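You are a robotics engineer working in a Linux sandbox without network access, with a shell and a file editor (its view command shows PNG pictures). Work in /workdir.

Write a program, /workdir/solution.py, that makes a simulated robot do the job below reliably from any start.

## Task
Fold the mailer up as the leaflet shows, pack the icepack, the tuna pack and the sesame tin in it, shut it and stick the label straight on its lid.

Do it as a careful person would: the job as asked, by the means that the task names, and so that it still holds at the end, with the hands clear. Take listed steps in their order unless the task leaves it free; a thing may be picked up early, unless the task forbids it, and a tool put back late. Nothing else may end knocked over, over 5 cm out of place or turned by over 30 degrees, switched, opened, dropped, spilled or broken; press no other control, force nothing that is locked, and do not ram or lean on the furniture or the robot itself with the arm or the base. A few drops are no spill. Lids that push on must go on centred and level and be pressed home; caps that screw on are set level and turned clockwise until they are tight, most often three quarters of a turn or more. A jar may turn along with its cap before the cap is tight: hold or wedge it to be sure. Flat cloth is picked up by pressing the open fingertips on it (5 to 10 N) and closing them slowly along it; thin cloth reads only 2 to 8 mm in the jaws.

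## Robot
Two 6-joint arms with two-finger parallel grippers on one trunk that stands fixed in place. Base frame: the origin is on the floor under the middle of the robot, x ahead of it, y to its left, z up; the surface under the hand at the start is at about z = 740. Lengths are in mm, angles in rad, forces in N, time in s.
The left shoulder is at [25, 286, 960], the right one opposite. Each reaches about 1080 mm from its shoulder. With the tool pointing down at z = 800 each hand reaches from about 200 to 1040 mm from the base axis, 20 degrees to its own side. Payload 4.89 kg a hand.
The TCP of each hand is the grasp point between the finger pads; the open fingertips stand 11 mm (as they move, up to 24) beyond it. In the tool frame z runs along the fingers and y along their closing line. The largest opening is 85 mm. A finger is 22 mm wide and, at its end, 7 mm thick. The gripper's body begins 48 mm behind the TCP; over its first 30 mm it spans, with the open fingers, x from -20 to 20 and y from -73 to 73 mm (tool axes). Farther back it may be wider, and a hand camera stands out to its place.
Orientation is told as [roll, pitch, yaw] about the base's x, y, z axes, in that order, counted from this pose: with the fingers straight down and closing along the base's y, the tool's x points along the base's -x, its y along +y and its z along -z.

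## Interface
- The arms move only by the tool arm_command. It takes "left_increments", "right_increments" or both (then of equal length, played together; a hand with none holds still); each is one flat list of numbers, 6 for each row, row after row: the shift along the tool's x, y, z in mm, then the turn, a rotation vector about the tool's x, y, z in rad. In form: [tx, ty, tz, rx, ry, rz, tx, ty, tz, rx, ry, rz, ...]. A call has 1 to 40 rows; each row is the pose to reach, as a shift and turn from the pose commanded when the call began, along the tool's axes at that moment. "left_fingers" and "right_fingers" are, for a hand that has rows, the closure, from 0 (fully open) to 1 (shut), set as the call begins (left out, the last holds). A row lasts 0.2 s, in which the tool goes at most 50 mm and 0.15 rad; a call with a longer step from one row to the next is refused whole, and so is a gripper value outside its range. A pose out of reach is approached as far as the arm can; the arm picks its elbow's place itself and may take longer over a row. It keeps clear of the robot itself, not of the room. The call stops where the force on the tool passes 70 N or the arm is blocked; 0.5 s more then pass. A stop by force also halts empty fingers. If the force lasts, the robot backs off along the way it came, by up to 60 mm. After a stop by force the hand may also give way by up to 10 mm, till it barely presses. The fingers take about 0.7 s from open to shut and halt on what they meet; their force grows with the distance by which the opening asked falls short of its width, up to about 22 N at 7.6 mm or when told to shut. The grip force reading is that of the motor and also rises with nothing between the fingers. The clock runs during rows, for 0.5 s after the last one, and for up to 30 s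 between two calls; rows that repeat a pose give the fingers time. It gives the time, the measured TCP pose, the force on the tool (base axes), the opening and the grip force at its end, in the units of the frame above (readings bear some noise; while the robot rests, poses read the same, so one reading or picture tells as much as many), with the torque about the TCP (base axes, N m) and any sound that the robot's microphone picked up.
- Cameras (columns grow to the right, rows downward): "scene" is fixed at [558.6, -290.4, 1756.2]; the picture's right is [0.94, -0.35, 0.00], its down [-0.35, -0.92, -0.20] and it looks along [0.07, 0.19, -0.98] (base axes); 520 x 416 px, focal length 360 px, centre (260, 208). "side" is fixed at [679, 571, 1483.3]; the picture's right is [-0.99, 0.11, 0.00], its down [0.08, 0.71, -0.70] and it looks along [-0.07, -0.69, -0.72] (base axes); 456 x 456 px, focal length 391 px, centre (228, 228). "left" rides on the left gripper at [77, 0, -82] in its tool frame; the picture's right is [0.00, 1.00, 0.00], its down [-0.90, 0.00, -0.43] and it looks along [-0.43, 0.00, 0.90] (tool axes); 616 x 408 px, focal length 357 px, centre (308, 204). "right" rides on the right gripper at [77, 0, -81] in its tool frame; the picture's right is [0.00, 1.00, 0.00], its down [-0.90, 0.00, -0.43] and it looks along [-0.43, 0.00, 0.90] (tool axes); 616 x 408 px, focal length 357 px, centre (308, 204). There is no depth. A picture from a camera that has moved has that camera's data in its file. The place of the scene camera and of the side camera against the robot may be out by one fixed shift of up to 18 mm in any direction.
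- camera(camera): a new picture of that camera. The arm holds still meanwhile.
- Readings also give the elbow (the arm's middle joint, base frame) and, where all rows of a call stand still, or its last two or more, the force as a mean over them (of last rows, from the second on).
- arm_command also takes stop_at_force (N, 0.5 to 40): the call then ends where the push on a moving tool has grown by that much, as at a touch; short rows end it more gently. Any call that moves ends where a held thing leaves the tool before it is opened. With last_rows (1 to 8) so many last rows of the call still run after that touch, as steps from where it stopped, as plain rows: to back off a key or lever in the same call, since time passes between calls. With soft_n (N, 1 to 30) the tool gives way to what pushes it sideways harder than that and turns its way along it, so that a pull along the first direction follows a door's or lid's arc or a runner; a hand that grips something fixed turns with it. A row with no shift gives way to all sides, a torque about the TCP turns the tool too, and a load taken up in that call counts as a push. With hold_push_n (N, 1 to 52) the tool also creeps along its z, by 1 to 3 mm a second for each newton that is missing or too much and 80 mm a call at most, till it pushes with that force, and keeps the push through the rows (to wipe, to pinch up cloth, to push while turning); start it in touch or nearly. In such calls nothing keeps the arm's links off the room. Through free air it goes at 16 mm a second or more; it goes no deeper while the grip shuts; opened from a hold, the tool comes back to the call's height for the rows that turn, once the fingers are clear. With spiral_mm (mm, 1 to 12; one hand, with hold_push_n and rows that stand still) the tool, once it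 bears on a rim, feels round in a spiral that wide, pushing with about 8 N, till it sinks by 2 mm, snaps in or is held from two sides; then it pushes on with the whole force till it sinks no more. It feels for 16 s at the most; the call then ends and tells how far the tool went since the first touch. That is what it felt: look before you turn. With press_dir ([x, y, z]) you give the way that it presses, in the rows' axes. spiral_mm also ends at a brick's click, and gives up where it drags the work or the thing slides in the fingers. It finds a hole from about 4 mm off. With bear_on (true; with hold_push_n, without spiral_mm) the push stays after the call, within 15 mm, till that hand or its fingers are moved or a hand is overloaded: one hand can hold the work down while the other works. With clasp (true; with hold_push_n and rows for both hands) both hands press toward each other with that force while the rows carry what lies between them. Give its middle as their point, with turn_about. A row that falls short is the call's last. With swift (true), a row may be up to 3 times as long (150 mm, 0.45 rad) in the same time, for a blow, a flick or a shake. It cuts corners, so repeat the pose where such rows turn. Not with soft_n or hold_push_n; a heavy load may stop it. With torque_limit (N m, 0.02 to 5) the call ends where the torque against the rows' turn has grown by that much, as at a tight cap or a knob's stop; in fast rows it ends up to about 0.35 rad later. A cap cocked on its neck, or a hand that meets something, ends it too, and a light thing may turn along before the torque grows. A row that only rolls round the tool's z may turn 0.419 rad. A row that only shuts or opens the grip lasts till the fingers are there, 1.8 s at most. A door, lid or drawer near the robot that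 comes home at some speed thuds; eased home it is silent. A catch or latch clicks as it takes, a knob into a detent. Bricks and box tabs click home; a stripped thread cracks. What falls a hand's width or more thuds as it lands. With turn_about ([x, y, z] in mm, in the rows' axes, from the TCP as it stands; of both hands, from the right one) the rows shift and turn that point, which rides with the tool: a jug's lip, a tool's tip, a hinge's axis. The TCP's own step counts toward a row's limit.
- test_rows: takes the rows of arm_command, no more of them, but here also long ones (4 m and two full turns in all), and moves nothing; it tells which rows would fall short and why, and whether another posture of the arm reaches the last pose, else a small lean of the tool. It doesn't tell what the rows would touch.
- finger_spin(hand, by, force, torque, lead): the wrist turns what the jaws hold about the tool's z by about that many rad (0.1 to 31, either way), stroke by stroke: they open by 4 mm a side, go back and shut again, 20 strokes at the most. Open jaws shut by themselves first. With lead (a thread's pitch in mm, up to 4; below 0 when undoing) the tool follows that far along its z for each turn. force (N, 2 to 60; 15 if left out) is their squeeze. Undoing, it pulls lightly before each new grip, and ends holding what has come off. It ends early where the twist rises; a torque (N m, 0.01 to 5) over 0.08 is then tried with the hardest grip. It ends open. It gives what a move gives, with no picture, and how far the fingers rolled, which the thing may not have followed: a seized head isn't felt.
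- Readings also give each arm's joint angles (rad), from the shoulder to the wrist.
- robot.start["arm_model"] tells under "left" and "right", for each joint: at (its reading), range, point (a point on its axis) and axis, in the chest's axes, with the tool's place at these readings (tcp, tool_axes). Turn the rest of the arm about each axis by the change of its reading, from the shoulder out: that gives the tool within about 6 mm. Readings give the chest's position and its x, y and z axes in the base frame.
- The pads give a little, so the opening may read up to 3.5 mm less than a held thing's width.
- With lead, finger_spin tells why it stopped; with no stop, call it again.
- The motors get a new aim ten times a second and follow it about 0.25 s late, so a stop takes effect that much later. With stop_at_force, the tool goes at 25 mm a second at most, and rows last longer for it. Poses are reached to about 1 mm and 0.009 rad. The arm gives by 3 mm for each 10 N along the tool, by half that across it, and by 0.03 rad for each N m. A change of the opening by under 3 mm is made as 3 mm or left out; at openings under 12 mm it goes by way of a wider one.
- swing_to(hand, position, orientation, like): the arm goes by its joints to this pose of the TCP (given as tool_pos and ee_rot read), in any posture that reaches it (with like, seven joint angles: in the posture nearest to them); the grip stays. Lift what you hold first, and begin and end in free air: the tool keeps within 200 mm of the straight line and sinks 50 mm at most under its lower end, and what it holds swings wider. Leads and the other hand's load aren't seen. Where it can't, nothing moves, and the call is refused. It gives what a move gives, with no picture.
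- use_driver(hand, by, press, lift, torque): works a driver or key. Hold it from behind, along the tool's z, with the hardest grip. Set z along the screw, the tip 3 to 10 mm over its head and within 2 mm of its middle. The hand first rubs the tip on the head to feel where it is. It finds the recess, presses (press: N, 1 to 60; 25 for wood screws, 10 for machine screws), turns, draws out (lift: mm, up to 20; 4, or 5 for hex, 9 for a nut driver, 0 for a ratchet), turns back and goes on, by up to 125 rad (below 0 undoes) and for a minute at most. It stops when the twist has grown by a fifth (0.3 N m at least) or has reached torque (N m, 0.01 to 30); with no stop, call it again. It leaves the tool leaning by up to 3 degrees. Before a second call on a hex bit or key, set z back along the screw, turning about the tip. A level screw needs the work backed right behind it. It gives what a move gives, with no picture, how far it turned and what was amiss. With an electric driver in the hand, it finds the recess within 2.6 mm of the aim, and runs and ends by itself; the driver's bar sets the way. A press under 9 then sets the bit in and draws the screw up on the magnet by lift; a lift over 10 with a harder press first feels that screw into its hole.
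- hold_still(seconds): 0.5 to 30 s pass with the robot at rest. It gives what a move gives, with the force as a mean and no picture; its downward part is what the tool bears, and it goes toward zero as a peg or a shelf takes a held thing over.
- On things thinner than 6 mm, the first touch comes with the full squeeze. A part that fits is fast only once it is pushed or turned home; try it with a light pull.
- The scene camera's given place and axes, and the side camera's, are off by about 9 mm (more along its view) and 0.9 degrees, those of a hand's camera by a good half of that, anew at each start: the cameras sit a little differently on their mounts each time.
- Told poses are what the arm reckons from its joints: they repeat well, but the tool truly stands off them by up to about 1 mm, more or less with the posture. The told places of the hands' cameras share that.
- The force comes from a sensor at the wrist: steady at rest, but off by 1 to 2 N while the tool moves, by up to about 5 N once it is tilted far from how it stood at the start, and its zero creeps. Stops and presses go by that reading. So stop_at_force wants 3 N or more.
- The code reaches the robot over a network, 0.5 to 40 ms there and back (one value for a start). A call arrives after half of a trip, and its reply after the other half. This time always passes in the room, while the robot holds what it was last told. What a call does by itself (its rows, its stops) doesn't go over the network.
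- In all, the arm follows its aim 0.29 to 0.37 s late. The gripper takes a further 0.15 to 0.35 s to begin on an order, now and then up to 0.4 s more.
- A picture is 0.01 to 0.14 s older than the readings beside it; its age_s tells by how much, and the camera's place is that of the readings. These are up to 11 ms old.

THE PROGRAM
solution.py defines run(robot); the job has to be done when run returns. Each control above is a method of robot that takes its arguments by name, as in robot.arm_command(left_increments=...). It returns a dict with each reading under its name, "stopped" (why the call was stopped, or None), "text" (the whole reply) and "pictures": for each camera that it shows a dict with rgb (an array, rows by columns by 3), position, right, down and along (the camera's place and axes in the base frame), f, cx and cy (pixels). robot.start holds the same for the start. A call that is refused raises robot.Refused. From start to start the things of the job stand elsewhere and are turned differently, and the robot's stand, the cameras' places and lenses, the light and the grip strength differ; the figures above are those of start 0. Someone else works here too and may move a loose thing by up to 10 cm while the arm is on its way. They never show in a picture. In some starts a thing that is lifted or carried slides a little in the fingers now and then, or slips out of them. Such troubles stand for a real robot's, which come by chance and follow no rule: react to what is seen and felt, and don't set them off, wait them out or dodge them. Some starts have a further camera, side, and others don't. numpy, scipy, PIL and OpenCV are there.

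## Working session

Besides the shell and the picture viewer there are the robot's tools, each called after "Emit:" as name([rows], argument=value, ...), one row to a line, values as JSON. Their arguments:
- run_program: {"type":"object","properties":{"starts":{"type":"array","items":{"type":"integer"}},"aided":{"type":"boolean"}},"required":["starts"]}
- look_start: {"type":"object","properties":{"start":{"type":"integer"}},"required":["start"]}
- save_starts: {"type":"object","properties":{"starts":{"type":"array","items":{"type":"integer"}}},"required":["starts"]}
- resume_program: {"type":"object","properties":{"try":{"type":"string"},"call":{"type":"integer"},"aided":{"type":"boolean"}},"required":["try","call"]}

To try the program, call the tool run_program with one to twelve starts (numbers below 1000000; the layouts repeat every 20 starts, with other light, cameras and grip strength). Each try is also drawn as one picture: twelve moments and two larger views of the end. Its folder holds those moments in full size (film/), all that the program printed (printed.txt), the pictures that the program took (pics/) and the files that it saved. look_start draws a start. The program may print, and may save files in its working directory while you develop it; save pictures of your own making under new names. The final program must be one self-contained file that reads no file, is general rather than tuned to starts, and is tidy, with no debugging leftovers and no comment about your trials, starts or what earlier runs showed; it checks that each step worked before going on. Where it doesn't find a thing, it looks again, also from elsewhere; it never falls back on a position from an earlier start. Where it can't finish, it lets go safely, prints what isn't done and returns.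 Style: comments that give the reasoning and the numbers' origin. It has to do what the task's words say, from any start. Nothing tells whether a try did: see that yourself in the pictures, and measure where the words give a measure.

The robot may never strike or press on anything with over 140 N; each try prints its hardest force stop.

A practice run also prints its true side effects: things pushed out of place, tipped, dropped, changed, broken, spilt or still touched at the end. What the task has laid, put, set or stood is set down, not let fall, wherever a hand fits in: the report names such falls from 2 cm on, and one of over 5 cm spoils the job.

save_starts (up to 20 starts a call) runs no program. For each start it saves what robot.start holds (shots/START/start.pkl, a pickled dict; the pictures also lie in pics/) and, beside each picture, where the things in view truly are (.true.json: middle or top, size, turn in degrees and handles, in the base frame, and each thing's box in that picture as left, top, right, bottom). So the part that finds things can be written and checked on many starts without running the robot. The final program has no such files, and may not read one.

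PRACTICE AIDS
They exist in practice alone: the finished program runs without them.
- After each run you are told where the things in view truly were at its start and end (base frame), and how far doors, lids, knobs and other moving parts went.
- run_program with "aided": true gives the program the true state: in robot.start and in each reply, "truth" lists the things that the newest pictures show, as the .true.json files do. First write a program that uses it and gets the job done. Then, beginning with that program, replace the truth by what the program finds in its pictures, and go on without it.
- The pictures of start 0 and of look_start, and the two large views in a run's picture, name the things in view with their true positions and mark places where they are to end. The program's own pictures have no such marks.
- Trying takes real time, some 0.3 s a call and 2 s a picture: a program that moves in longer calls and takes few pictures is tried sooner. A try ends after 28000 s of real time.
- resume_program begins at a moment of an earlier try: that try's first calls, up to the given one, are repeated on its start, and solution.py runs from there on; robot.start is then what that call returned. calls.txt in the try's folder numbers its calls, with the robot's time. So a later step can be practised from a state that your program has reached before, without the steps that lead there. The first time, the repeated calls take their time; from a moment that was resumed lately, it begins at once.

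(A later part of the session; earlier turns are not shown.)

Emit:
run_program(starts=[511,500,504,508,516])

```text
start 511: the program ran to its end; ended at 973 s after 450 calls; force stops 0; side effects: none; picture: runs/069_start511/film.png
truly, at the start (base frame, mm): mailer middle [678.0, -55.0, 741.0], turned -98.0 degrees; icepack middle [794.0, 272.0, 752.0], turned 162.0 degrees; mailer inside top [682.0, -55.0, 743.0], turned -98.0 degrees; tuna pack middle [844.0, 430.0, 752.0], turned 162.0 degrees; sesame tin middle [819.0, 351.0, 752.0], turned 162.0 degrees; label middle [747.0, -400.0, 815.0], turned -73.0 degrees; mailer right inner wall middle [649.0, -252.0, 741.0], turned to -0.0 degrees (shut 90.0, open 0.0); mailer right wall top middle [654.0, -215.0, 741.0], turned to -0.0 degrees (shut 90.0, open 0.0); mailer right outer wall middle [660.0, -177.0, 741.0], turned to -0.0 degrees (shut 90.0, open 0.0); mailer right back ear middle [746.0, -174.0, 741.0], turned to 0.0 degrees (shut 90.0, open 0.0); mailer right front ear middle [578.0, -149.0, 741.0], turned to -0.0 degrees (shut 90.0, open 0.0); label feeder middle [805.0, -383.0, 777.0], turned -73.0 degrees; mailer right lid wing middle [832.0, -182.0, 741.0], turned to 0.0 degrees (shut 90.0, open 0.0); mailer back wall middle [764.0, -68.0, 741.0], turned to -0.0 degrees (shut 90.0, open 0.0); mailer front wall middle [593.0, -42.0, 741.0], turned to 0.0 degrees (shut 90.0, open 0.0); goods tray middle [819.0, 351.0, 744.0], turned 162.0 degrees
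truly, at the end (base frame, mm): mailer middle [573.0, -48.0, 741.0], turned -90.0 degrees; icepack middle [574.0, -43.0, 751.0], turned 90.0 degrees; mailer inside top [577.0, -48.0, 743.0], turned -90.0 degrees; tuna pack middle [573.0, -49.0, 767.0], turned 91.0 degrees; sesame tin middle [574.0, -48.0, 783.0], turned 163.0 degrees; label middle [574.0, -71.0, 811.0], turned -90.0 degrees; mailer left wall top middle [573.0, 38.0, 811.0], turned to 91.0 degrees (shut 90.0, open 0.0); mailer right wall top middle [574.0, -133.0, 812.0], turned to 87.9 degrees (shut 90.0, open 0.0); mailer left lid wing middle [575.0, 28.0, 784.0], turned to 92.2 degrees (shut 90.0, open 0.0); mailer left front ear middle [544.0, 37.0, 775.0], turned to 89.5 degrees (shut 90.0, open 0.0); mailer right lid wing middle [576.0, -124.0, 784.0], turned to 91.6 degrees (shut 90.0, open 0.0); mailer right front ear middle [544.0, -133.0, 775.0], turned to 89.5 degrees (shut 90.0, open 0.0); mailer left outer wall middle [573.0, 41.0, 777.0], turned to 89.6 degrees (shut 90.0, open 0.0); mailer right outer wall middle [574.0, -136.0, 777.0], turned to 89.6 degrees (shut 90.0, open 0.0); mailer left inner wall middle [573.0, 34.0, 777.0], turned to 88.5 degrees (shut 90.0, open 0.0); mailer right inner wall middle [574.0, -129.0, 778.0], turned to 91.5 degrees (shut 90.0, open 0.0)
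truly, parts that move: mailer right inner wall turns from 90 (shut) to 0 (open) degrees: -0 at the start, -0 to 108.8 on the way, 91.5 at the end; mailer right wall top turns from 90 (shut) to 0 (open) degrees: -0 at the start, -0 to 95.4 on the way, 87.9 at the end; mailer right outer wall turns from 90 (shut) to 0 (open) degrees: -0 at the start, -0.1 to 90.3 on the way, 89.6 at the end; mailer right back ear turns from 90 (shut) to 0 (open) degrees: 0 at the start, -44 to 157.4 on the way, 89.5 at the end; mailer right front ear turns from 90 (shut) to 0 (open) degrees: -0 at the start, -27.5 to 160.7 on the way, 89.5 at the end; mailer right lid wing turns from 90 (shut) to 0 (open) degrees: 0 at the start, -0.5 to 168 on the way, 91.6 at the end; mailer back wall turns from 90 (shut) to 0 (open) degrees: -0 at the start, -0 to 153.1 on the way, 91.1 at the end; mailer front wall turns from 90 (shut) to 0 (open) degrees: 0 at the start, 0 to 149.1 on the way, 89.3 at the end
The mailer is folded, packed, shut and labelled.

start 500: the program ran to its end; ended at 924 s after 461 calls; force stops 0; side effects: none; picture: runs/069_start500/film.png
truly, at the start (base frame, mm): mailer middle [672.0, -151.0, 741.0], turned -91.0 degrees; icepack middle [584.0, 214.0, 752.0], turned 107.0 degrees; mailer inside top [676.0, -151.0, 743.0], turned -91.0 degrees; tuna pack middle [743.0, 263.0, 752.0], turned 107.0 degrees; sesame tin middle [664.0, 238.0, 752.0], turned 107.0 degrees; label middle [756.0, -445.0, 815.0], turned -79.0 degrees; goods tray middle [664.0, 238.0, 744.0], turned 107.0 degrees; mailer front wall middle [586.0, -149.0, 741.0], turned to 0.0 degrees (shut 90.0, open 0.0); mailer right front ear middle [585.0, -257.0, 741.0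], turned to -0.0 degrees (shut 90.0, open 0.0); mailer right outer wall middle [669.0, -275.0, 741.0], turned to -0.0 degrees (shut 90.0, open 0.0); mailer left front ear middle [590.0, -41.0, 741.0], turned to -0.0 degrees (shut 90.0, open 0.0); mailer right wall top middle [669.0, -313.0, 741.0], turned to -0.0 degrees (shut 90.0, open 0.0); mailer right inner wall middle [668.0, -350.0, 741.0], turned to -0.0 degrees (shut 90.0, open 0.0); mailer left outer wall middle [675.0, -28.0, 741.0], turned to -0.0 degrees (shut 90.0, open 0.0); mailer right back ear middle [755.0, -261.0, 741.0], turned to 0.0 degrees (shut 90.0, open 0.0); mailer left inner wall middle [677.0, 48.0, 741.0], turned to -0.0 degrees (shut 90.0, open 0.0)
truly, at the end (base frame, mm): mailer middle [576.0, -89.0, 741.0], turned -89.0 degrees; icepack middle [575.0, -86.0, 751.0], turned 91.0 degrees; mailer inside top [580.0, -89.0, 743.0], turned -89.0 degrees; tuna pack middle [574.0, -91.0, 767.0], turned 92.0 degrees; sesame tin middle [575.0, -91.0, 783.0], turned 108.0 degrees; label middle [577.0, -112.0, 811.0], turned -88.0 degrees; mailer left wall top middle [574.0, -4.0, 811.0], turned to 91.5 degrees (shut 90.0, open 0.0); mailer right wall top middle [578.0, -174.0, 812.0], turned to 89.7 degrees (shut 90.0, open 0.0); mailer left lid wing middle [576.0, -14.0, 784.0], turned to 94.6 degrees (shut 90.0, open 0.0); mailer left front ear middle [545.0, -4.0, 775.0], turned to 89.5 degrees (shut 90.0, open 0.0); mailer right lid wing middle [579.0, -165.0, 784.0], turned to 91.2 degrees (shut 90.0, open 0.0); mailer right front ear middle [548.0, -175.0, 775.0], turned to 89.5 degrees (shut 90.0, open 0.0); mailer left outer wall middle [574.0, 0.0, 777.0], turned to 89.6 degrees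 (shut 90.0, open 0.0); mailer right outer wall middle [578.0, -178.0, 777.0], turned to 89.6 degrees (shut 90.0, open 0.0); mailer left inner wall middle [574.0, -8.0, 777.0], turned to 87.9 degrees (shut 90.0, open 0.0); mailer right inner wall middle [577.0, -170.0, 777.0], turned to 89.7 degrees (shut 90.0, open 0.0)
truly, parts that move: mailer front wall turns from 90 (shut) to 0 (open) degrees: 0 at the start, 0 to 150.2 on the way, 89.3 at the end; mailer right front ear turns from 90 (shut) to 0 (open) degrees: -0 at the start, -30.6 to 157.1 on the way, 89.5 at the end; mailer right outer wall turns from 90 (shut) to 0 (open) degrees: -0 at the start, -0.1 to 90.3 on the way, 89.6 at the end; mailer left front ear turns from 90 (shut) to 0 (open) degrees: -0 at the start, -30.6 to 159.6 on the way, 89.5 at the end; mailer right wall top turns from 90 (shut) to 0 (open) degrees: -0 at the start, -0 to 98.1 on the way, 89.7 at the end; mailer right inner wall turns from 90 (shut) to 0 (open) degrees: -0 at the start, -0 to 108.9 on the way, 89.7 at the end; mailer left outer wall turns from 90 (shut) to 0 (open) degrees: -0 at the start, -0.1 to 90.3 on the way, 89.6 at the end; mailer right back ear turns from 90 (shut) to 0 (open) degrees: 0 at the start, -45.6 to 159.9 on the way, 89.5 at the end
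The mailer is folded, packed, shut and labelled.

start 504: the program ran to its end; ended at 930 s after 457 calls; force stops 0; side effects: none; picture: runs/069_start504/film.png
truly, at the start (base frame, mm): mailer middle [613.0, 96.0, 741.0], turned -90.0 degrees; icepack middle [690.0, 543.0, 752.0], turned -6.0 degrees; mailer inside top [617.0, 96.0, 743.0], turned -90.0 degrees; tuna pack middle [673.0, 378.0, 752.0], turned -6.0 degrees; sesame tin middle [681.0, 461.0, 752.0], turned -6.0 degrees; label middle [685.0, -226.0, 815.0], turned -86.0 degrees; mailer right wall top middle [612.0, -66.0, 741.0], turned to -0.0 degrees (shut 90.0, open 0.0); mailer right front ear middle [527.0, -11.0, 741.0], turned to -0.0 degrees (shut 90.0, open 0.0); mailer right inner wall middle [612.0, -103.0, 741.0], turned to -0.0 degrees (shut 90.0, open 0.0); mailer right outer wall middle [612.0, -27.0, 741.0], turned to -0.0 degrees (shut 90.0, open 0.0); mailer right back ear middle [698.0, -12.0, 741.0], turned to 0.0 degrees (shut 90.0, open 0.0); mailer front wall middle [527.0, 97.0, 741.0], turned to 0.0 degrees (shut 90.0, open 0.0); label feeder middle [745.0, -221.0, 777.0], turned -86.0 degrees; mailer back wall middle [700.0, 96.0, 741.0], turned to -0.0 degrees (shut 90.0, open 0.0); mailer left inner wall middle [615.0, 296.0, 741.0], turned to -0.0 degrees (shut 90.0, open 0.0); mailer right lid wing middle [783.0, -8.0, 741.0], turned to 0.0 degrees (shut 90.0, open 0.0)
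truly, at the end (base frame, mm): mailer middle [521.0, 0.0, 741.0], turned -90.0 degrees; icepack middle [523.0, 8.0, 751.0], turned -90.0 degrees; mailer inside top [525.0, 0.0, 743.0], turned -90.0 degrees; tuna pack middle [524.0, 1.0, 767.0], turned -90.0 degrees; sesame tin middle [523.0, 1.0, 783.0], turned -6.0 degrees; label middle [522.0, -23.0, 811.0], turned -90.0 degrees; mailer left wall top middle [521.0, 85.0, 812.0], turned to 88.9 degrees (shut 90.0, open 0.0); mailer right wall top middle [521.0, -86.0, 812.0], turned to 89.0 degrees (shut 90.0, open 0.0); mailer left lid wing middle [524.0, 76.0, 784.0], turned to 91.2 degrees (shut 90.0, open 0.0); mailer right front ear middle [492.0, -85.0, 775.0], turned to 89.5 degrees (shut 90.0, open 0.0); mailer right lid wing middle [524.0, -75.0, 784.0], turned to 94.2 degrees (shut 90.0, open 0.0); mailer left front ear middle [492.0, 85.0, 775.0], turned to 89.5 degrees (shut 90.0, open 0.0); mailer left outer wall middle [521.0, 88.0, 777.0], turned to 89.6 degrees (shut 90.0, open 0.0); mailer right outer wall middle [521.0, -89.0, 777.0], turned to 89.6 degrees (shut 90.0, open 0.0); mailer left inner wall middle [521.0, 81.0, 778.0], turned to 90.5 degrees (shut 90.0, open 0.0); mailer right inner wall middle [521.0, -82.0, 778.0], turned to 90.5 degrees (shut 90.0, open 0.0)
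truly, parts that move: mailer right wall top turns from 90 (shut) to 0 (open) degrees: -0 at the start, -0.2 to 97.1 on the way, 89 at the end; mailer right front ear turns from 90 (shut) to 0 (open) degrees: -0 at the start, -27.5 to 158.6 on the way, 89.5 at the end; mailer right inner wall turns from 90 (shut) to 0 (open) degrees: -0 at the start, -0 to 108.5 on the way, 90.5 at the end; mailer right outer wall turns from 90 (shut) to 0 (open) degrees: -0 at the start, -0.1 to 90.3 on the way, 89.6 at the end; mailer right back ear turns from 90 (shut) to 0 (open) degrees: 0 at the start, -42.5 to 158.9 on the way, 89.5 at the end; mailer front wall turns from 90 (shut) to 0 (open) degrees: 0 at the start, 0 to 149.1 on the way, 89.3 at the end; mailer back wall turns from 90 (shut) to 0 (open) degrees: -0 at the start, -0 to 152.7 on the way, 91.1 at the end; mailer left inner wall turns from 90 (shut) to 0 (open) degrees: -0 at the start, -0 to 108.5 on the way, 90.5 at the end
The mailer is folded, packed, shut and labelled.

start 508: the program ran to its end; ended at 975 s after 487 calls; force stops 0; side effects: none; picture: runs/069_start508/film.png
truly, at the start (base frame, mm): mailer middle [544.0, 44.0, 741.0], turned -90.0 degrees; icepack middle [523.0, 494.0, 752.0], turned 45.0 degrees; mailer inside top [548.0, 44.0, 743.0], turned -90.0 degrees; tuna pack middle [640.0, 377.0, 752.0], turned 45.0 degrees; sesame tin middle [582.0, 435.0, 752.0], turned 45.0 degrees; label middle [666.0, -318.0, 815.0], turned -115.0 degrees; mailer right outer wall middle [543.0, -80.0, 741.0], turned to -0.0 degrees (shut 90.0, open 0.0); mailer right back ear middle [628.0, -65.0, 741.0], turned to 0.0 degrees (shut 90.0, open 0.0); mailer back wall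 middle [630.0, 43.0, 741.0], turned to -0.0 degrees (shut 90.0, open 0.0); mailer right wall top middle [543.0, -118.0, 741.0], turned to -0.0 degrees (shut 90.0, open 0.0); mailer right front ear middle [458.0, -64.0, 741.0], turned to -0.0 degrees (shut 90.0, open 0.0); mailer front wall middle [457.0, 44.0, 741.0], turned to 0.0 degrees (shut 90.0, open 0.0); mailer right inner wall middle [542.0, -156.0, 741.0], turned to -0.0 degrees (shut 90.0, open 0.0); mailer right lid wing middle [714.0, -60.0, 741.0], turned to 0.0 degrees (shut 90.0, open 0.0); mailer lid middle [715.0, 43.0, 741.0], turned to -0.0 degrees (shut 90.0, open 0.0); mailer left back ear middle [629.0, 151.0, 741.0], turned to 0.0 degrees (shut 90.0, open 0.0)
truly, at the end (base frame, mm): mailer middle [506.0, 0.0, 741.0], turned -90.0 degrees; icepack middle [503.0, 2.0, 751.0], turned 92.0 degrees; mailer inside top [510.0, 0.0, 743.0], turned -90.0 degrees; tuna pack middle [505.0, -2.0, 767.0], turned 91.0 degrees; sesame tin middle [506.0, 0.0, 783.0], turned 45.0 degrees; label middle [506.0, -23.0, 811.0], turned -89.0 degrees; mailer right wall top middle [506.0, -85.0, 812.0], turned to 86.3 degrees (shut 90.0, open 0.0); mailer left wall top middle [505.0, 85.0, 811.0], turned to 90.6 degrees (shut 90.0, open 0.0); mailer right lid wing middle [508.0, -76.0, 784.0], turned to 92.5 degrees (shut 90.0, open 0.0); mailer left front ear middle [476.0, 85.0, 775.0], turned to 89.4 degrees (shut 90.0, open 0.0); mailer left lid wing middle [508.0, 75.0, 784.0], turned to 94.8 degrees (shut 90.0, open 0.0); mailer right front ear middle [477.0, -86.0, 775.0], turned to 89.5 degrees (shut 90.0, open 0.0); mailer right outer wall middle [506.0, -89.0, 777.0], turned to 89.6 degrees (shut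 90.0, open 0.0); mailer left outer wall middle [505.0, 88.0, 777.0], turned to 89.6 degrees (shut 90.0, open 0.0); mailer right inner wall middle [506.0, -82.0, 778.0], turned to 93.1 degrees (shut 90.0, open 0.0); mailer left inner wall middle [505.0, 81.0, 777.0], turned to 88.8 degrees (shut 90.0, open 0.0)
truly, parts that move: mailer right outer wall turns from 90 (shut) to 0 (open) degrees: -0 at the start, -0.1 to 90.3 on the way, 89.6 at the end; mailer right back ear turns from 90 (shut) to 0 (open) degrees: 0 at the start, -44.3 to 159.9 on the way, 89.5 at the end; mailer back wall turns from 90 (shut) to 0 (open) degrees: -0 at the start, -0 to 153.2 on the way, 91.1 at the end; mailer right wall top turns from 90 (shut) to 0 (open) degrees: -0 at the start, -0 to 98 on the way, 86.3 at the end; mailer right front ear turns from 90 (shut) to 0 (open) degrees: -0 at the start, -27.5 to 157.7 on the way, 89.5 at the end; mailer front wall turns from 90 (shut) to 0 (open) degrees: 0 at the start, 0 to 149.1 on the way, 89.3 at the end; mailer right inner wall turns from 90 (shut) to 0 (open) degrees: -0 at the start, -0 to 108.8 on the way, 93.1 at the end; mailer right lid wing turns from 90 (shut) to 0 (open) degrees: 0 at the start, 0 to 170.8 on the way, 92.5 at the end
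The mailer is folded, packed, shut and labelled.

start 516: the program ran to its end; ended at 910 s after 439 calls; force stops 0; side effects: none; picture: runs/069_start516/film.png
truly, at the start (base frame, mm): mailer middle [607.0, -165.0, 741.0], turned -108.0 degrees; icepack middle [805.0, 316.0, 752.0], turned 23.0 degrees; mailer inside top [610.0, -166.0, 743.0], turned -108.0 degrees; tuna pack middle [869.0, 163.0, 752.0], turned 23.0 degrees; sesame tin middle [837.0, 240.0, 752.0], turned 23.0 degrees; label middle [762.0, -519.0, 815.0], turned -53.0 degrees; mailer right wall top middle [555.0, -318.0, 741.0], turned to -0.0 degrees (shut 90.0, open 0.0); mailer right inner wall middle [544.0, -354.0, 741.0], turned to -0.0 degrees (shut 90.0, open 0.0); mailer right outer wall middle [568.0, -282.0, 741.0], turned to -0.0 degrees (shut 90.0, open 0.0); mailer right front ear middle [492.0, -240.0, 741.0], turned to -0.0 degrees (shut 90.0, open 0.0); mailer right back ear middle [653.0, -294.0, 741.0], turned to 0.0 degrees (shut 90.0, open 0.0); mailer left inner wall middle [669.0, 24.0, 741.0], turned to -0.0 degrees (shut 90.0, open 0.0); goods tray middle [837.0, 240.0, 744.0], turned 23.0 degrees; mailer right lid wing middle [736.0, -316.0, 741.0], turned to 0.0 degrees (shut 90.0, open 0.0); mailer front wall middle [525.0, -138.0, 741.0], turned to -0.0 degrees (shut 90.0, open 0.0); mailer back wall middle [689.0, -192.0, 741.0], turned to -0.0 degrees (shut 90.0, open 0.0)
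truly, at the end (base frame, mm): mailer middle [592.0, -52.0, 741.0], turned -96.0 degrees; icepack middle [591.0, -47.0, 751.0], turned -94.0 degrees; mailer inside top [596.0, -52.0, 743.0], turned -96.0 degrees; tuna pack middle [592.0, -48.0, 767.0], turned -98.0 degrees; sesame tin middle [593.0, -50.0, 783.0], turned 18.0 degrees; label middle [590.0, -75.0, 811.0], turned -96.0 degrees; mailer right wall top middle [583.0, -137.0, 812.0], turned to 90.1 degrees (shut 90.0, open 0.0); mailer left wall top middle [601.0, 33.0, 812.0], turned to 88.9 degrees (shut 90.0, open 0.0); mailer right lid wing middle [586.0, -127.0, 784.0], turned to 93.1 degrees (shut 90.0, open 0.0); mailer right front ear middle [554.0, -134.0, 775.0], turned to 89.5 degrees (shut 90.0, open 0.0); mailer left lid wing middle [602.0, 24.0, 784.0], turned to 91.1 degrees (shut 90.0, open 0.0); mailer left front ear middle [572.0, 36.0, 775.0], turned to 89.4 degrees (shut 90.0, open 0.0); mailer right outer wall middle [582.0, -140.0, 777.0], turned to 89.6 degrees (shut 90.0, open 0.0); mailer left outer wall middle [601.0, 36.0, 777.0], turned to 89.6 degrees (shut 90.0, open 0.0); mailer right inner wall middle [583.0, -133.0, 777.0], turned to 89.3 degrees (shut 90.0, open 0.0); mailer left inner wall middle [600.0, 29.0, 778.0], turned to 90.5 degrees (shut 90.0, open 0.0)
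truly, parts that move: mailer right wall top turns from 90 (shut) to 0 (open) degrees: -0 at the start, -0 to 97.9 on the way, 90.1 at the end; mailer right inner wall turns from 90 (shut) to 0 (open) degrees: -0 at the start, -0 to 109.4 on the way, 89.3 at the end; mailer right outer wall turns from 90 (shut) to 0 (open) degrees: -0 at the start, -0.1 to 90.3 on the way, 89.6 at the end; mailer right front ear turns from 90 (shut) to 0 (open) degrees: -0 at the start, -27.9 to 159.3 on the way, 89.5 at the end; mailer right back ear turns from 90 (shut) to 0 (open) degrees: 0 at the start, -50.4 to 159.9 on the way, 89.5 at the end; mailer left inner wall turns from 90 (shut) to 0 (open) degrees: -0 at the start, -0 to 109.3 on the way, 90.5 at the end; mailer right lid wing turns from 90 (shut) to 0 (open) degrees: 0 at the start, -0.1 to 170.4 on the way, 93.1 at the end; mailer front wall turns from 90 (shut) to 0 (open) degrees: -0 at the start, -0 to 149.4 on the way, 89.3 at the end
The mailer is folded, packed, shut and labelled.
```

View /workdir/runs/069_start511/film.png

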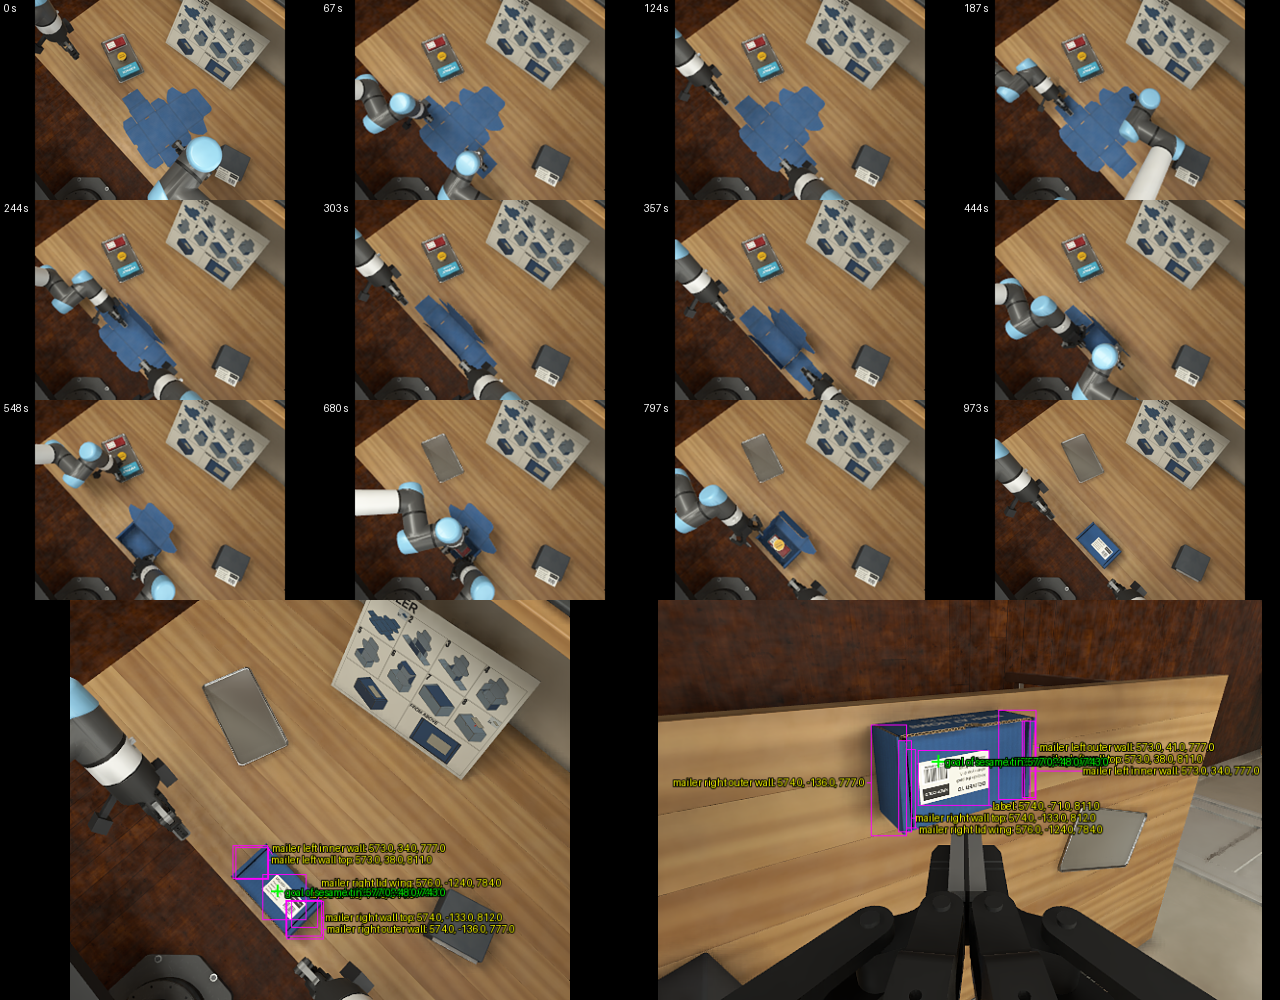

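```bash
cd /workdir; cmp solution.py tmp/final_069.py && echo same; for d in runs/069_*; do echo $d; cat $d/printed.txt; ls $d/film | tail -3; done; python3 -c "
from PIL import Image
print(Image.open('runs/069_start511/film.png').size)"
```

```text
same
runs/069_start500
The mailer is folded, packed, shut and labelled.
09_613s.png
10_840s.png
11_924s.png
runs/069_start504
The mailer is folded, packed, shut and labelled.
09_673s.png
10_883s.png
11_930s.png
runs/069_start508
The mailer is folded, packed, shut and labelled.
09_646s.png
10_890s.png
11_975s.png
runs/069_start511
The mailer is folded, packed, shut and labelled.
09_680s.png
10_797s.png
11_973s.png
runs/069_start516
The mailer is folded, packed, shut and labelled.
09_604s.png
10_829s.png
11_910s.png
(1280, 1000)
```

Emit:
run_program(starts=[513,515,512,502,509])

```text
start 513: the program ran to its end; ended at 980 s after 482 calls; force stops 0; side effects: none; picture: runs/070_start513/film.png
truly, at the start (base frame, mm): mailer middle [726.0, 4.0, 741.0], turned -148.0 degrees; icepack middle [774.0, 299.0, 752.0], turned 94.0 degrees; mailer inside top [728.0, 0.0, 743.0], turned -148.0 degrees; tuna pack middle [940.0, 309.0, 752.0], turned 94.0 degrees; sesame tin middle [857.0, 304.0, 752.0], turned 94.0 degrees; label middle [849.0, -343.0, 815.0], turned -57.0 degrees; mailer right back ear middle [679.0, -125.0, 741.0], turned to 0.0 degrees (shut 90.0, open 0.0); mailer right lid wing middle [728.0, -195.0, 741.0], turned to 0.0 degrees (shut 90.0, open 0.0); mailer right wall top middle [588.0, -81.0, 741.0], turned to -0.0 degrees (shut 90.0, open 0.0); mailer right inner wall middle [556.0, -101.0, 741.0], turned to -0.0 degrees (shut 90.0, open 0.0); mailer right outer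 wall middle [621.0, -61.0, 741.0], turned to -0.0 degrees (shut 90.0, open 0.0); mailer front wall middle [681.0, 77.0, 741.0], turned to 0.0 degrees (shut 90.0, open 0.0); mailer back wall middle [771.0, -70.0, 741.0], turned to -0.0 degrees (shut 90.0, open 0.0); mailer lid middle [816.0, -142.0, 741.0], turned to -0.0 degrees (shut 90.0, open 0.0); mailer left front ear middle [773.0, 133.0, 741.0], turned to -0.0 degrees (shut 90.0, open 0.0); mailer right front ear middle [590.0, 20.0, 741.0], turned to -0.0 degrees (shut 90.0, open 0.0)
truly, at the end (base frame, mm): mailer middle [620.0, -6.0, 741.0], turned -88.0 degrees; icepack middle [619.0, -2.0, 751.0], turned 92.0 degrees; tuna pack middle [621.0, -7.0, 767.0], turned 92.0 degrees; sesame tin middle [621.0, -6.0, 783.0], turned 97.0 degrees; label middle [621.0, -29.0, 811.0], turned -88.0 degrees; mailer left wall top middle [616.0, 79.0, 811.0], turned to 92.4 degrees (shut 90.0, open 0.0); mailer right wall top middle [623.0, -91.0, 812.0], turned to 88.3 degrees (shut 90.0, open 0.0); mailer left front ear middle [587.0, 78.0, 775.0], turned to 89.5 degrees (shut 90.0, open 0.0); mailer left lid wing middle [619.0, 69.0, 784.0], turned to 94.3 degrees (shut 90.0, open 0.0); mailer right lid wing middle [625.0, -81.0, 784.0], turned to 94.0 degrees (shut 90.0, open 0.0); mailer left outer wall middle [616.0, 82.0, 777.0], turned to 89.6 degrees (shut 90.0, open 0.0); mailer right outer wall middle [623.0, -95.0, 777.0], turned to 89.6 degrees (shut 90.0, open 0.0); mailer right inner wall middle [623.0, -88.0, 778.0], turned to 91.1 degrees (shut 90.0, open 0.0); mailer left inner wall middle [616.0, 75.0, 777.0], turned to 87.0 degrees (shut 90.0, open 0.0); mailer lid middle [620.0, -6.0, 809.0],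 turned to 91.5 degrees (shut 90.0, open 0.0); mailer left back ear middle [644.0, 80.0, 775.0], turned to 89.5 degrees (shut 90.0, open 0.0)
truly, parts that move: mailer right back ear turns from 90 (shut) to 0 (open) degrees: 0 at the start, -45.2 to 159.9 on the way, 89.5 at the end; mailer right lid wing turns from 90 (shut) to 0 (open) degrees: 0 at the start, -0.2 to 170.7 on the way, 94 at the end; mailer right wall top turns from 90 (shut) to 0 (open) degrees: -0 at the start, -0.1 to 97.1 on the way, 88.3 at the end; mailer right inner wall turns from 90 (shut) to 0 (open) degrees: -0 at the start, -0 to 108.6 on the way, 91.1 at the end; mailer right outer wall turns from 90 (shut) to 0 (open) degrees: -0 at the start, -0.1 to 90.3 on the way, 89.6 at the end; mailer front wall turns from 90 (shut) to 0 (open) degrees: 0 at the start, 0 to 149.6 on the way, 89.3 at the end; mailer back wall turns from 90 (shut) to 0 (open) degrees: -0 at the start, -0 to 153.5 on the way, 91.1 at the end; mailer lid turns from 90 (shut) to 0 (open) degrees: -0 at the start, -69.3 to 91.5 on the way, 91.5 at the end
The mailer is folded, packed, shut and labelled.

start 515: the program ran to its end; ended at 926 s after 457 calls; force stops 0; side effects: none; picture: runs/070_start515/film.png
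truly, at the start (base frame, mm): mailer middle [692.0, 25.0, 741.0], turned -111.0 degrees; icepack middle [931.0, 335.0, 752.0], turned -148.0 degrees; mailer inside top [696.0, 23.0, 743.0], turned -111.0 degrees; tuna pack middle [843.0, 476.0, 752.0], turned -148.0 degrees; sesame tin middle [887.0, 405.0, 752.0], turned -148.0 degrees; label middle [765.0, -360.0, 815.0], turned -78.0 degrees; mailer right inner wall middle [620.0, -161.0, 741.0], turned to -0.0 degrees (shut 90.0, open 0.0); mailer right wall top middle [634.0, -126.0, 741.0], turned to -0.0 degrees (shut 90.0, open 0.0); mailer left front ear middle [652.0, 156.0, 741.0], turned to -0.0 degrees (shut 90.0, open 0.0); mailer right front ear middle [574.0, -45.0, 741.0], turned to -0.0 degrees (shut 90.0, open 0.0); mailer right outer wall middle [647.0, -90.0, 741.0], turned to -0.0 degrees (shut 90.0, open 0.0); mailer left inner wall middle [764.0, 211.0, 741.0], turned to -0.0 degrees (shut 90.0, open 0.0); mailer left wall top middle [751.0, 176.0, 741.0], turned to -0.0 degrees (shut 90.0, open 0.0); mailer left outer wall middle [737.0, 140.0, 741.0], turned to -0.0 degrees (shut 90.0, open 0.0); mailer right back ear middle [732.0, -106.0, 741.0], turned to 0.0 degrees (shut 90.0, open 0.0); mailer front wall middle [612.0, 56.0, 741.0], turned to 0.0 degrees (shut 90.0, open 0.0)
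truly, at the end (base frame, mm): mailer middle [621.0, 29.0, 741.0], turned -90.0 degrees; icepack middle [619.0, 34.0, 751.0], turned 89.0 degrees; mailer inside top [625.0, 29.0, 743.0], turned -90.0 degrees; tuna pack middle [618.0, 29.0, 767.0], turned 89.0 degrees; sesame tin middle [621.0, 29.0, 783.0], turned -148.0 degrees; label middle [621.0, 7.0, 811.0], turned -90.0 degrees; mailer right wall top middle [621.0, -56.0, 812.0], turned to 88.6 degrees (shut 90.0, open 0.0); mailer left wall top middle [621.0, 115.0, 811.0], turned to 92.9 degrees (shut 90.0, open 0.0); mailer right lid wing middle [623.0, -47.0, 784.0], turned to 92.2 degrees (shut 90.0, open 0.0); mailer left lid wing middle [623.0, 106.0, 784.0], turned to 91.5 degrees (shut 90.0, open 0.0); mailer right front ear middle [592.0, -56.0, 775.0], turned to 89.5 degrees (shut 90.0, open 0.0); mailer left front ear middle [592.0, 115.0, 775.0], turned to 89.5 degrees (shut 90.0, open 0.0); mailer right outer wall middle [621.0, -59.0, 777.0], turned to 89.6 degrees (shut 90.0, open 0.0); mailer left outer wall middle [621.0, 118.0, 777.0], turned to 89.6 degrees (shut 90.0, open 0.0); mailer right inner wall middle [621.0, -52.0, 778.0], turned to 90.9 degrees (shut 90.0, open 0.0); mailer left inner wall middle [621.0, 111.0, 777.0], turned to 86.5 degrees (shut 90.0, open 0.0)
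truly, parts that move: mailer right inner wall turns from 90 (shut) to 0 (open) degrees: -0 at the start, -0 to 109.2 on the way, 90.9 at the end; mailer right wall top turns from 90 (shut) to 0 (open) degrees: -0 at the start, -0.1 to 98.2 on the way, 88.6 at the end; mailer left front ear turns from 90 (shut) to 0 (open) degrees: -0 at the start, -27.3 to 159.6 on the way, 89.5 at the end; mailer right front ear turns from 90 (shut) to 0 (open) degrees: -0 at the start, -27.3 to 157.9 on the way, 89.5 at the end; mailer right outer wall turns from 90 (shut) to 0 (open) degrees: -0 at the start, -0.1 to 90.3 on the way, 89.6 at the end; mailer left inner wall turns from 90 (shut) to 0 (open) degrees: -0 at the start, -0 to 108.5 on the way, 86.5 at the end; mailer left wall top turns from 90 (shut) to 0 (open) degrees: -0 at the start, -0 to 98.2 on the way, 92.9 at the end; mailer left outer wall turns from 90 (shut) to 0 (open) degrees: -0 at the start, -0.1 to 90.3 on the way, 89.6 at the end
The mailer is folded, packed, shut and labelled.

start 512: the program ran to its end; ended at 939 s after 469 calls; force stops 0; side effects: none; picture: runs/070_start512/film.png
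truly, at the start (base frame, mm): mailer middle [751.0, 49.0, 741.0], turned -139.0 degrees; icepack middle [678.0, 361.0, 752.0], turned 179.0 degrees; mailer inside top [754.0, 46.0, 743.0], turned -139.0 degrees; tuna pack middle [682.0, 527.0, 752.0], turned 179.0 degrees; sesame tin middle [680.0, 444.0, 752.0], turned 179.0 degrees; label middle [760.0, -329.0, 815.0], turned -73.0 degrees; mailer right inner wall middle [602.0, -83.0, 741.0], turned to 0.0 degrees (shut 90.0, open 0.0); mailer right wall top middle [630.0, -58.0, 741.0], turned to -0.0 degrees (shut 90.0, open 0.0); mailer right back ear middle [727.0, -86.0, 741.0], turned to 0.0 degrees (shut 90.0, open 0.0); mailer right outer wall middle [659.0, -33.0, 741.0], turned to -0.0 degrees (shut 90.0, open 0.0); mailer right lid wing middle [787.0, -147.0, 741.0], turned to 0.0 degrees (shut 90.0, open 0.0); label feeder middle [817.0, -311.0, 777.0], turned -73.0 degrees; mailer right front ear middle [614.0, 42.0, 741.0], turned to -0.0 degrees (shut 90.0, open 0.0); goods tray middle [680.0, 444.0, 744.0], turned 179.0 degrees; mailer back wall middle [809.0, -16.0, 741.0], turned to -0.0 degrees (shut 90.0, open 0.0); mailer lid middle [865.0, -80.0, 741.0], turned to -0.0 degrees (shut 90.0, open 0.0)
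truly, at the end (base frame, mm): mailer middle [615.0, -82.0, 741.0], turned -91.0 degrees; icepack middle [617.0, -77.0, 751.0], turned 88.0 degrees; mailer inside top [619.0, -82.0, 743.0], turned -91.0 degrees; tuna pack middle [618.0, -83.0, 767.0], turned 90.0 degrees; sesame tin middle [618.0, -80.0, 783.0], turned 178.0 degrees; label middle [615.0, -105.0, 811.0], turned -91.0 degrees; mailer right wall top middle [614.0, -167.0, 811.0], turned to 93.3 degrees (shut 90.0, open 0.0); mailer left wall top middle [617.0, 3.0, 812.0], turned to 88.2 degrees (shut 90.0, open 0.0); mailer right lid wing middle [616.0, -158.0, 784.0], turned to 92.1 degrees (shut 90.0, open 0.0); mailer right front ear middle [585.0, -167.0, 775.0], turned to 89.5 degrees (shut 90.0, open 0.0); mailer left lid wing middle [619.0, -6.0, 784.0], turned to 93.2 degrees (shut 90.0, open 0.0); mailer left front ear middle [588.0, 4.0, 775.0], turned to 89.5 degrees (shut 90.0, open 0.0); mailer right outer wall middle [614.0, -170.0, 777.0], turned to 89.6 degrees (shut 90.0, open 0.0); mailer left outer wall middle [617.0, 7.0, 777.0], turned to 89.6 degrees (shut 90.0, open 0.0); mailer right inner wall middle [614.0, -163.0, 777.0], turned to 86.1 degrees (shut 90.0, open 0.0); mailer left inner wall middle [617.0, -1.0, 778.0], turned to 91.2 degrees (shut 90.0, open 0.0)
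truly, parts that move: mailer right inner wall turns from 90 (shut) to 0 (open) degrees: 0 at the start, -0.1 to 109.5 on the way, 86.1 at the end; mailer right wall top turns from 90 (shut) to 0 (open) degrees: -0 at the start, -0 to 98.3 on the way, 93.3 at the end; mailer right back ear turns from 90 (shut) to 0 (open) degrees: 0 at the start, -47.5 to 158.6 on the way, 89.5 at the end; mailer right outer wall turns from 90 (shut) to 0 (open) degrees: -0 at the start, -0.1 to 90.3 on the way, 89.6 at the end; mailer right lid wing turns from 90 (shut) to 0 (open) degrees: 0 at the start, 0 to 168 on the way, 92.1 at the end; mailer right front ear turns from 90 (shut) to 0 (open) degrees: -0 at the start, -25.5 to 160.9 on the way, 89.5 at the end; mailer back wall turns from 90 (shut) to 0 (open) degrees: -0 at the start, -0 to 154.1 on the way, 91.1 at the end; mailer lid turns from 90 (shut) to 0 (open) degrees: -0 at the start, -68.6 to 91.5 on the way, 91.5 at the end
The mailer is folded, packed, shut and labelled.

start 502: the program ran to its end; ended at 321 s after 174 calls; force stops 0; side effects: none; picture: runs/070_start502/film.png
truly, at the start (base frame, mm): mailer middle [442.0, 150.0, 741.0], turned -91.0 degrees; icepack middle [605.0, 452.0, 752.0], turned -138.0 degrees; mailer inside top [446.0, 150.0, 743.0], turned -91.0 degrees; tuna pack middle [493.0, 574.0, 752.0], turned -138.0 degrees; sesame tin middle [549.0, 513.0, 752.0], turned -138.0 degrees; label middle [582.0, -248.0, 815.0], turned -59.0 degrees; mailer right back ear middle [525.0, 41.0, 741.0], turned to 0.0 degrees (shut 90.0, open 0.0); mailer right lid wing middle [611.0, 44.0, 741.0], turned to 0.0 degrees (shut 90.0, open 0.0); mailer back wall middle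 [528.0, 148.0, 741.0], turned to -0.0 degrees (shut 90.0, open 0.0); mailer lid middle [613.0, 147.0, 741.0], turned to -0.0 degrees (shut 90.0, open 0.0); mailer right outer wall middle [440.0, 26.0, 741.0], turned to -0.0 degrees (shut 90.0, open 0.0); mailer right wall top middle [439.0, -12.0, 741.0], turned to -0.0 degrees (shut 90.0, open 0.0); mailer right inner wall middle [439.0, -50.0, 741.0], turned to -0.0 degrees (shut 90.0, open 0.0); mailer tuck flap middle [694.0, 146.0, 741.0], turned to -0.0 degrees (shut 90.0, open 0.0); goods tray middle [549.0, 513.0, 744.0], turned -138.0 degrees; mailer left inner wall middle [445.0, 349.0, 741.0], turned to -0.0 degrees (shut 90.0, open 0.0)
truly, at the end (base frame, mm): mailer middle [506.0, 92.0, 741.0], turned -95.0 degrees; icepack middle [605.0, 452.0, 752.0], turned -138.0 degrees; mailer inside top [510.0, 91.0, 743.0], turned -95.0 degrees; tuna pack middle [493.0, 574.0, 752.0], turned -138.0 degrees; sesame tin middle [549.0, 513.0, 752.0], turned -138.0 degrees; label middle [582.0, -248.0, 815.0], turned -59.0 degrees; mailer left lid wing middle [594.0, 187.0, 857.0], turned to 0.0 degrees (shut 90.0, open 0.0); mailer right lid wing middle [576.0, -17.0, 857.0], turned to 1.0 degrees (shut 90.0, open 0.0); mailer tuck flap middle [605.0, 83.0, 937.0], turned to 0.2 degrees (shut 90.0, open 0.0); mailer left front ear middle [454.0, 204.0, 774.0], turned to -9.9 degrees (shut 90.0, open 0.0); mailer right front ear middle [463.0, 7.0, 779.0], turned to 82.7 degrees (shut 90.0, open 0.0); mailer lid middle [586.0, 85.0, 858.0], turned to 0.5 degrees (shut 90.0, open 0.0); mailer right back ear middle [536.0, 1.0, 780.0], turned to 83.4 degrees (shut 90.0, open 0.0); mailer left back ear middle [581.0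, 192.0, 772.0], turned to -17.4 degrees (shut 90.0, open 0.0); mailer left wall top middle [519.0, 253.0, 742.0], turned to 0.4 degrees (shut 90.0, open 0.0); mailer right wall top middle [492.0, -70.0, 742.0], turned to 0.0 degrees (shut 90.0, open 0.0)
truly, parts that move: mailer right back ear turns from 90 (shut) to 0 (open) degrees: 0 at the start, -39.2 to 158.2 on the way, 83.4 at the end; mailer right lid wing turns from 90 (shut) to 0 (open) degrees: 0 at the start, 0 to 6.9 on the way, 1 at the end; mailer back wall turns from 90 (shut) to 0 (open) degrees: -0 at the start, -0 to 151.9 on the way, 75.9 at the end; mailer lid turns from 90 (shut) to 0 (open) degrees: -0 at the start, -2 to 13 on the way, 0.5 at the end; mailer right outer wall turns from 90 (shut) to 0 (open) degrees: -0 at the start, -0 to -0 on the way, 0 at the end; mailer right wall top turns from 90 (shut) to 0 (open) degrees: -0 at the start, -0 to 0.2 on the way, 0 at the end; mailer right inner wall turns from 90 (shut) to 0 (open) degrees: -0 at the start, -0 to 0.1 on the way, 0 at the end; mailer tuck flap turns from 90 (shut) to 0 (open) degrees: -0 at the start, -0 to 0.3 on the way, 0.2 at the end
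Stopped: the mailer has been moved. Not done: folding, packing, shutting, labelling.

start 509: the program ran to its end; ended at 900 s after 441 calls; force stops 0; side effects: none; picture: runs/070_start509/film.png
truly, at the start (base frame, mm): mailer middle [696.0, 148.0, 741.0], turned -150.0 degrees; icepack middle [869.0, 521.0, 752.0], turned -33.0 degrees; mailer inside top [698.0, 145.0, 743.0], turned -150.0 degrees; tuna pack middle [777.0, 383.0, 752.0], turned -33.0 degrees; sesame tin middle [823.0, 452.0, 752.0], turned -33.0 degrees; label middle [791.0, -279.0, 815.0], turned -101.0 degrees; mailer right inner wall middle [522.0, 50.0, 741.0], turned to -0.0 degrees (shut 90.0, open 0.0); mailer right back ear middle [644.0, 21.0, 741.0], turned to 0.0 degrees (shut 90.0, open 0.0); mailer right wall top middle [555.0, 68.0, 741.0], turned to -0.0 degrees (shut 90.0, open 0.0); mailer right outer wall middle [588.0, 87.0, 741.0], turned to -0.0 degrees (shut 90.0, open 0.0); mailer right lid wing middle [690.0, -51.0, 741.0], turned to 0.0 degrees (shut 90.0, open 0.0); mailer right front ear middle [560.0, 169.0, 741.0], turned to -0.0 degrees (shut 90.0, open 0.0); mailer back wall middle [738.0, 73.0, 741.0], turned to -0.0 degrees (shut 90.0, open 0.0); mailer lid middle [780.0, -1.0, 741.0], turned to -0.0 degrees (shut 90.0, open 0.0); mailer tuck flap middle [820.0, -72.0, 741.0], turned to -0.0 degrees (shut 90.0, open 0.0); mailer front wall middle [653.0, 223.0, 741.0], turned to 0.0 degrees (shut 90.0, open 0.0)
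truly, at the end (base frame, mm): mailer middle [578.0, -23.0, 741.0], turned -96.0 degrees; icepack middle [578.0, -19.0, 751.0], turned -96.0 degrees; mailer inside top [582.0, -23.0, 743.0], turned -96.0 degrees; tuna pack middle [579.0, -23.0, 767.0], turned -97.0 degrees; sesame tin middle [578.0, -23.0, 783.0], turned -38.0 degrees; label middle [576.0, -46.0, 811.0], turned -96.0 degrees; mailer left wall top middle [587.0, 62.0, 812.0], turned to 89.1 degrees (shut 90.0, open 0.0); mailer right wall top middle [568.0, -107.0, 812.0], turned to 89.0 degrees (shut 90.0, open 0.0); mailer left lid wing middle [588.0, 52.0, 784.0], turned to 92.4 degrees (shut 90.0, open 0.0); mailer left front ear middle [558.0, 65.0, 775.0], turned to 89.5 degrees (shut 90.0, open 0.0); mailer right lid wing middle [572.0, -98.0, 784.0], turned to 92.8 degrees (shut 90.0, open 0.0); mailer right front ear middle [539.0, -104.0, 775.0], turned to 89.5 degrees (shut 90.0, open 0.0); mailer left outer wall middle [588.0, 65.0, 777.0], turned to 89.6 degrees (shut 90.0, open 0.0); mailer left inner wall middle [587.0, 58.0, 777.0], turned to 90.3 degrees (shut 90.0, open 0.0); mailer right outer wall middle [568.0, -111.0, 777.0], turned to 89.6 degrees (shut 90.0, open 0.0); mailer right inner wall middle [569.0, -104.0, 778.0], turned to 90.4 degrees (shut 90.0, open 0.0)
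truly, parts that move: mailer right inner wall turns from 90 (shut) to 0 (open) degrees: -0 at the start, -0 to 108.5 on the way, 90.4 at the end; mailer right back ear turns from 90 (shut) to 0 (open) degrees: 0 at the start, -46 to 158.1 on the way, 89.5 at the end; mailer right wall top turns from 90 (shut) to 0 (open) degrees: -0 at the start, -0.1 to 96.7 on the way, 89 at the end; mailer right outer wall turns from 90 (shut) to 0 (open) degrees: -0 at the start, -0.1 to 90.3 on the way, 89.6 at the end; mailer right lid wing turns from 90 (shut) to 0 (open) degrees: 0 at the start, -0.1 to 171.3 on the way, 92.8 at the end; mailer right front ear turns from 90 (shut) to 0 (open) degrees: -0 at the start, -28 to 158.6 on the way, 89.5 at the end; mailer back wall turns from 90 (shut) to 0 (open) degrees: -0 at the start, -0 to 153.6 on the way, 91.1 at the end; mailer lid turns from 90 (shut) to 0 (open) degrees: -0 at the start, -69.4 to 91.5 on the way, 91.5 at the end
The mailer is folded, packed, shut and labelled.
```

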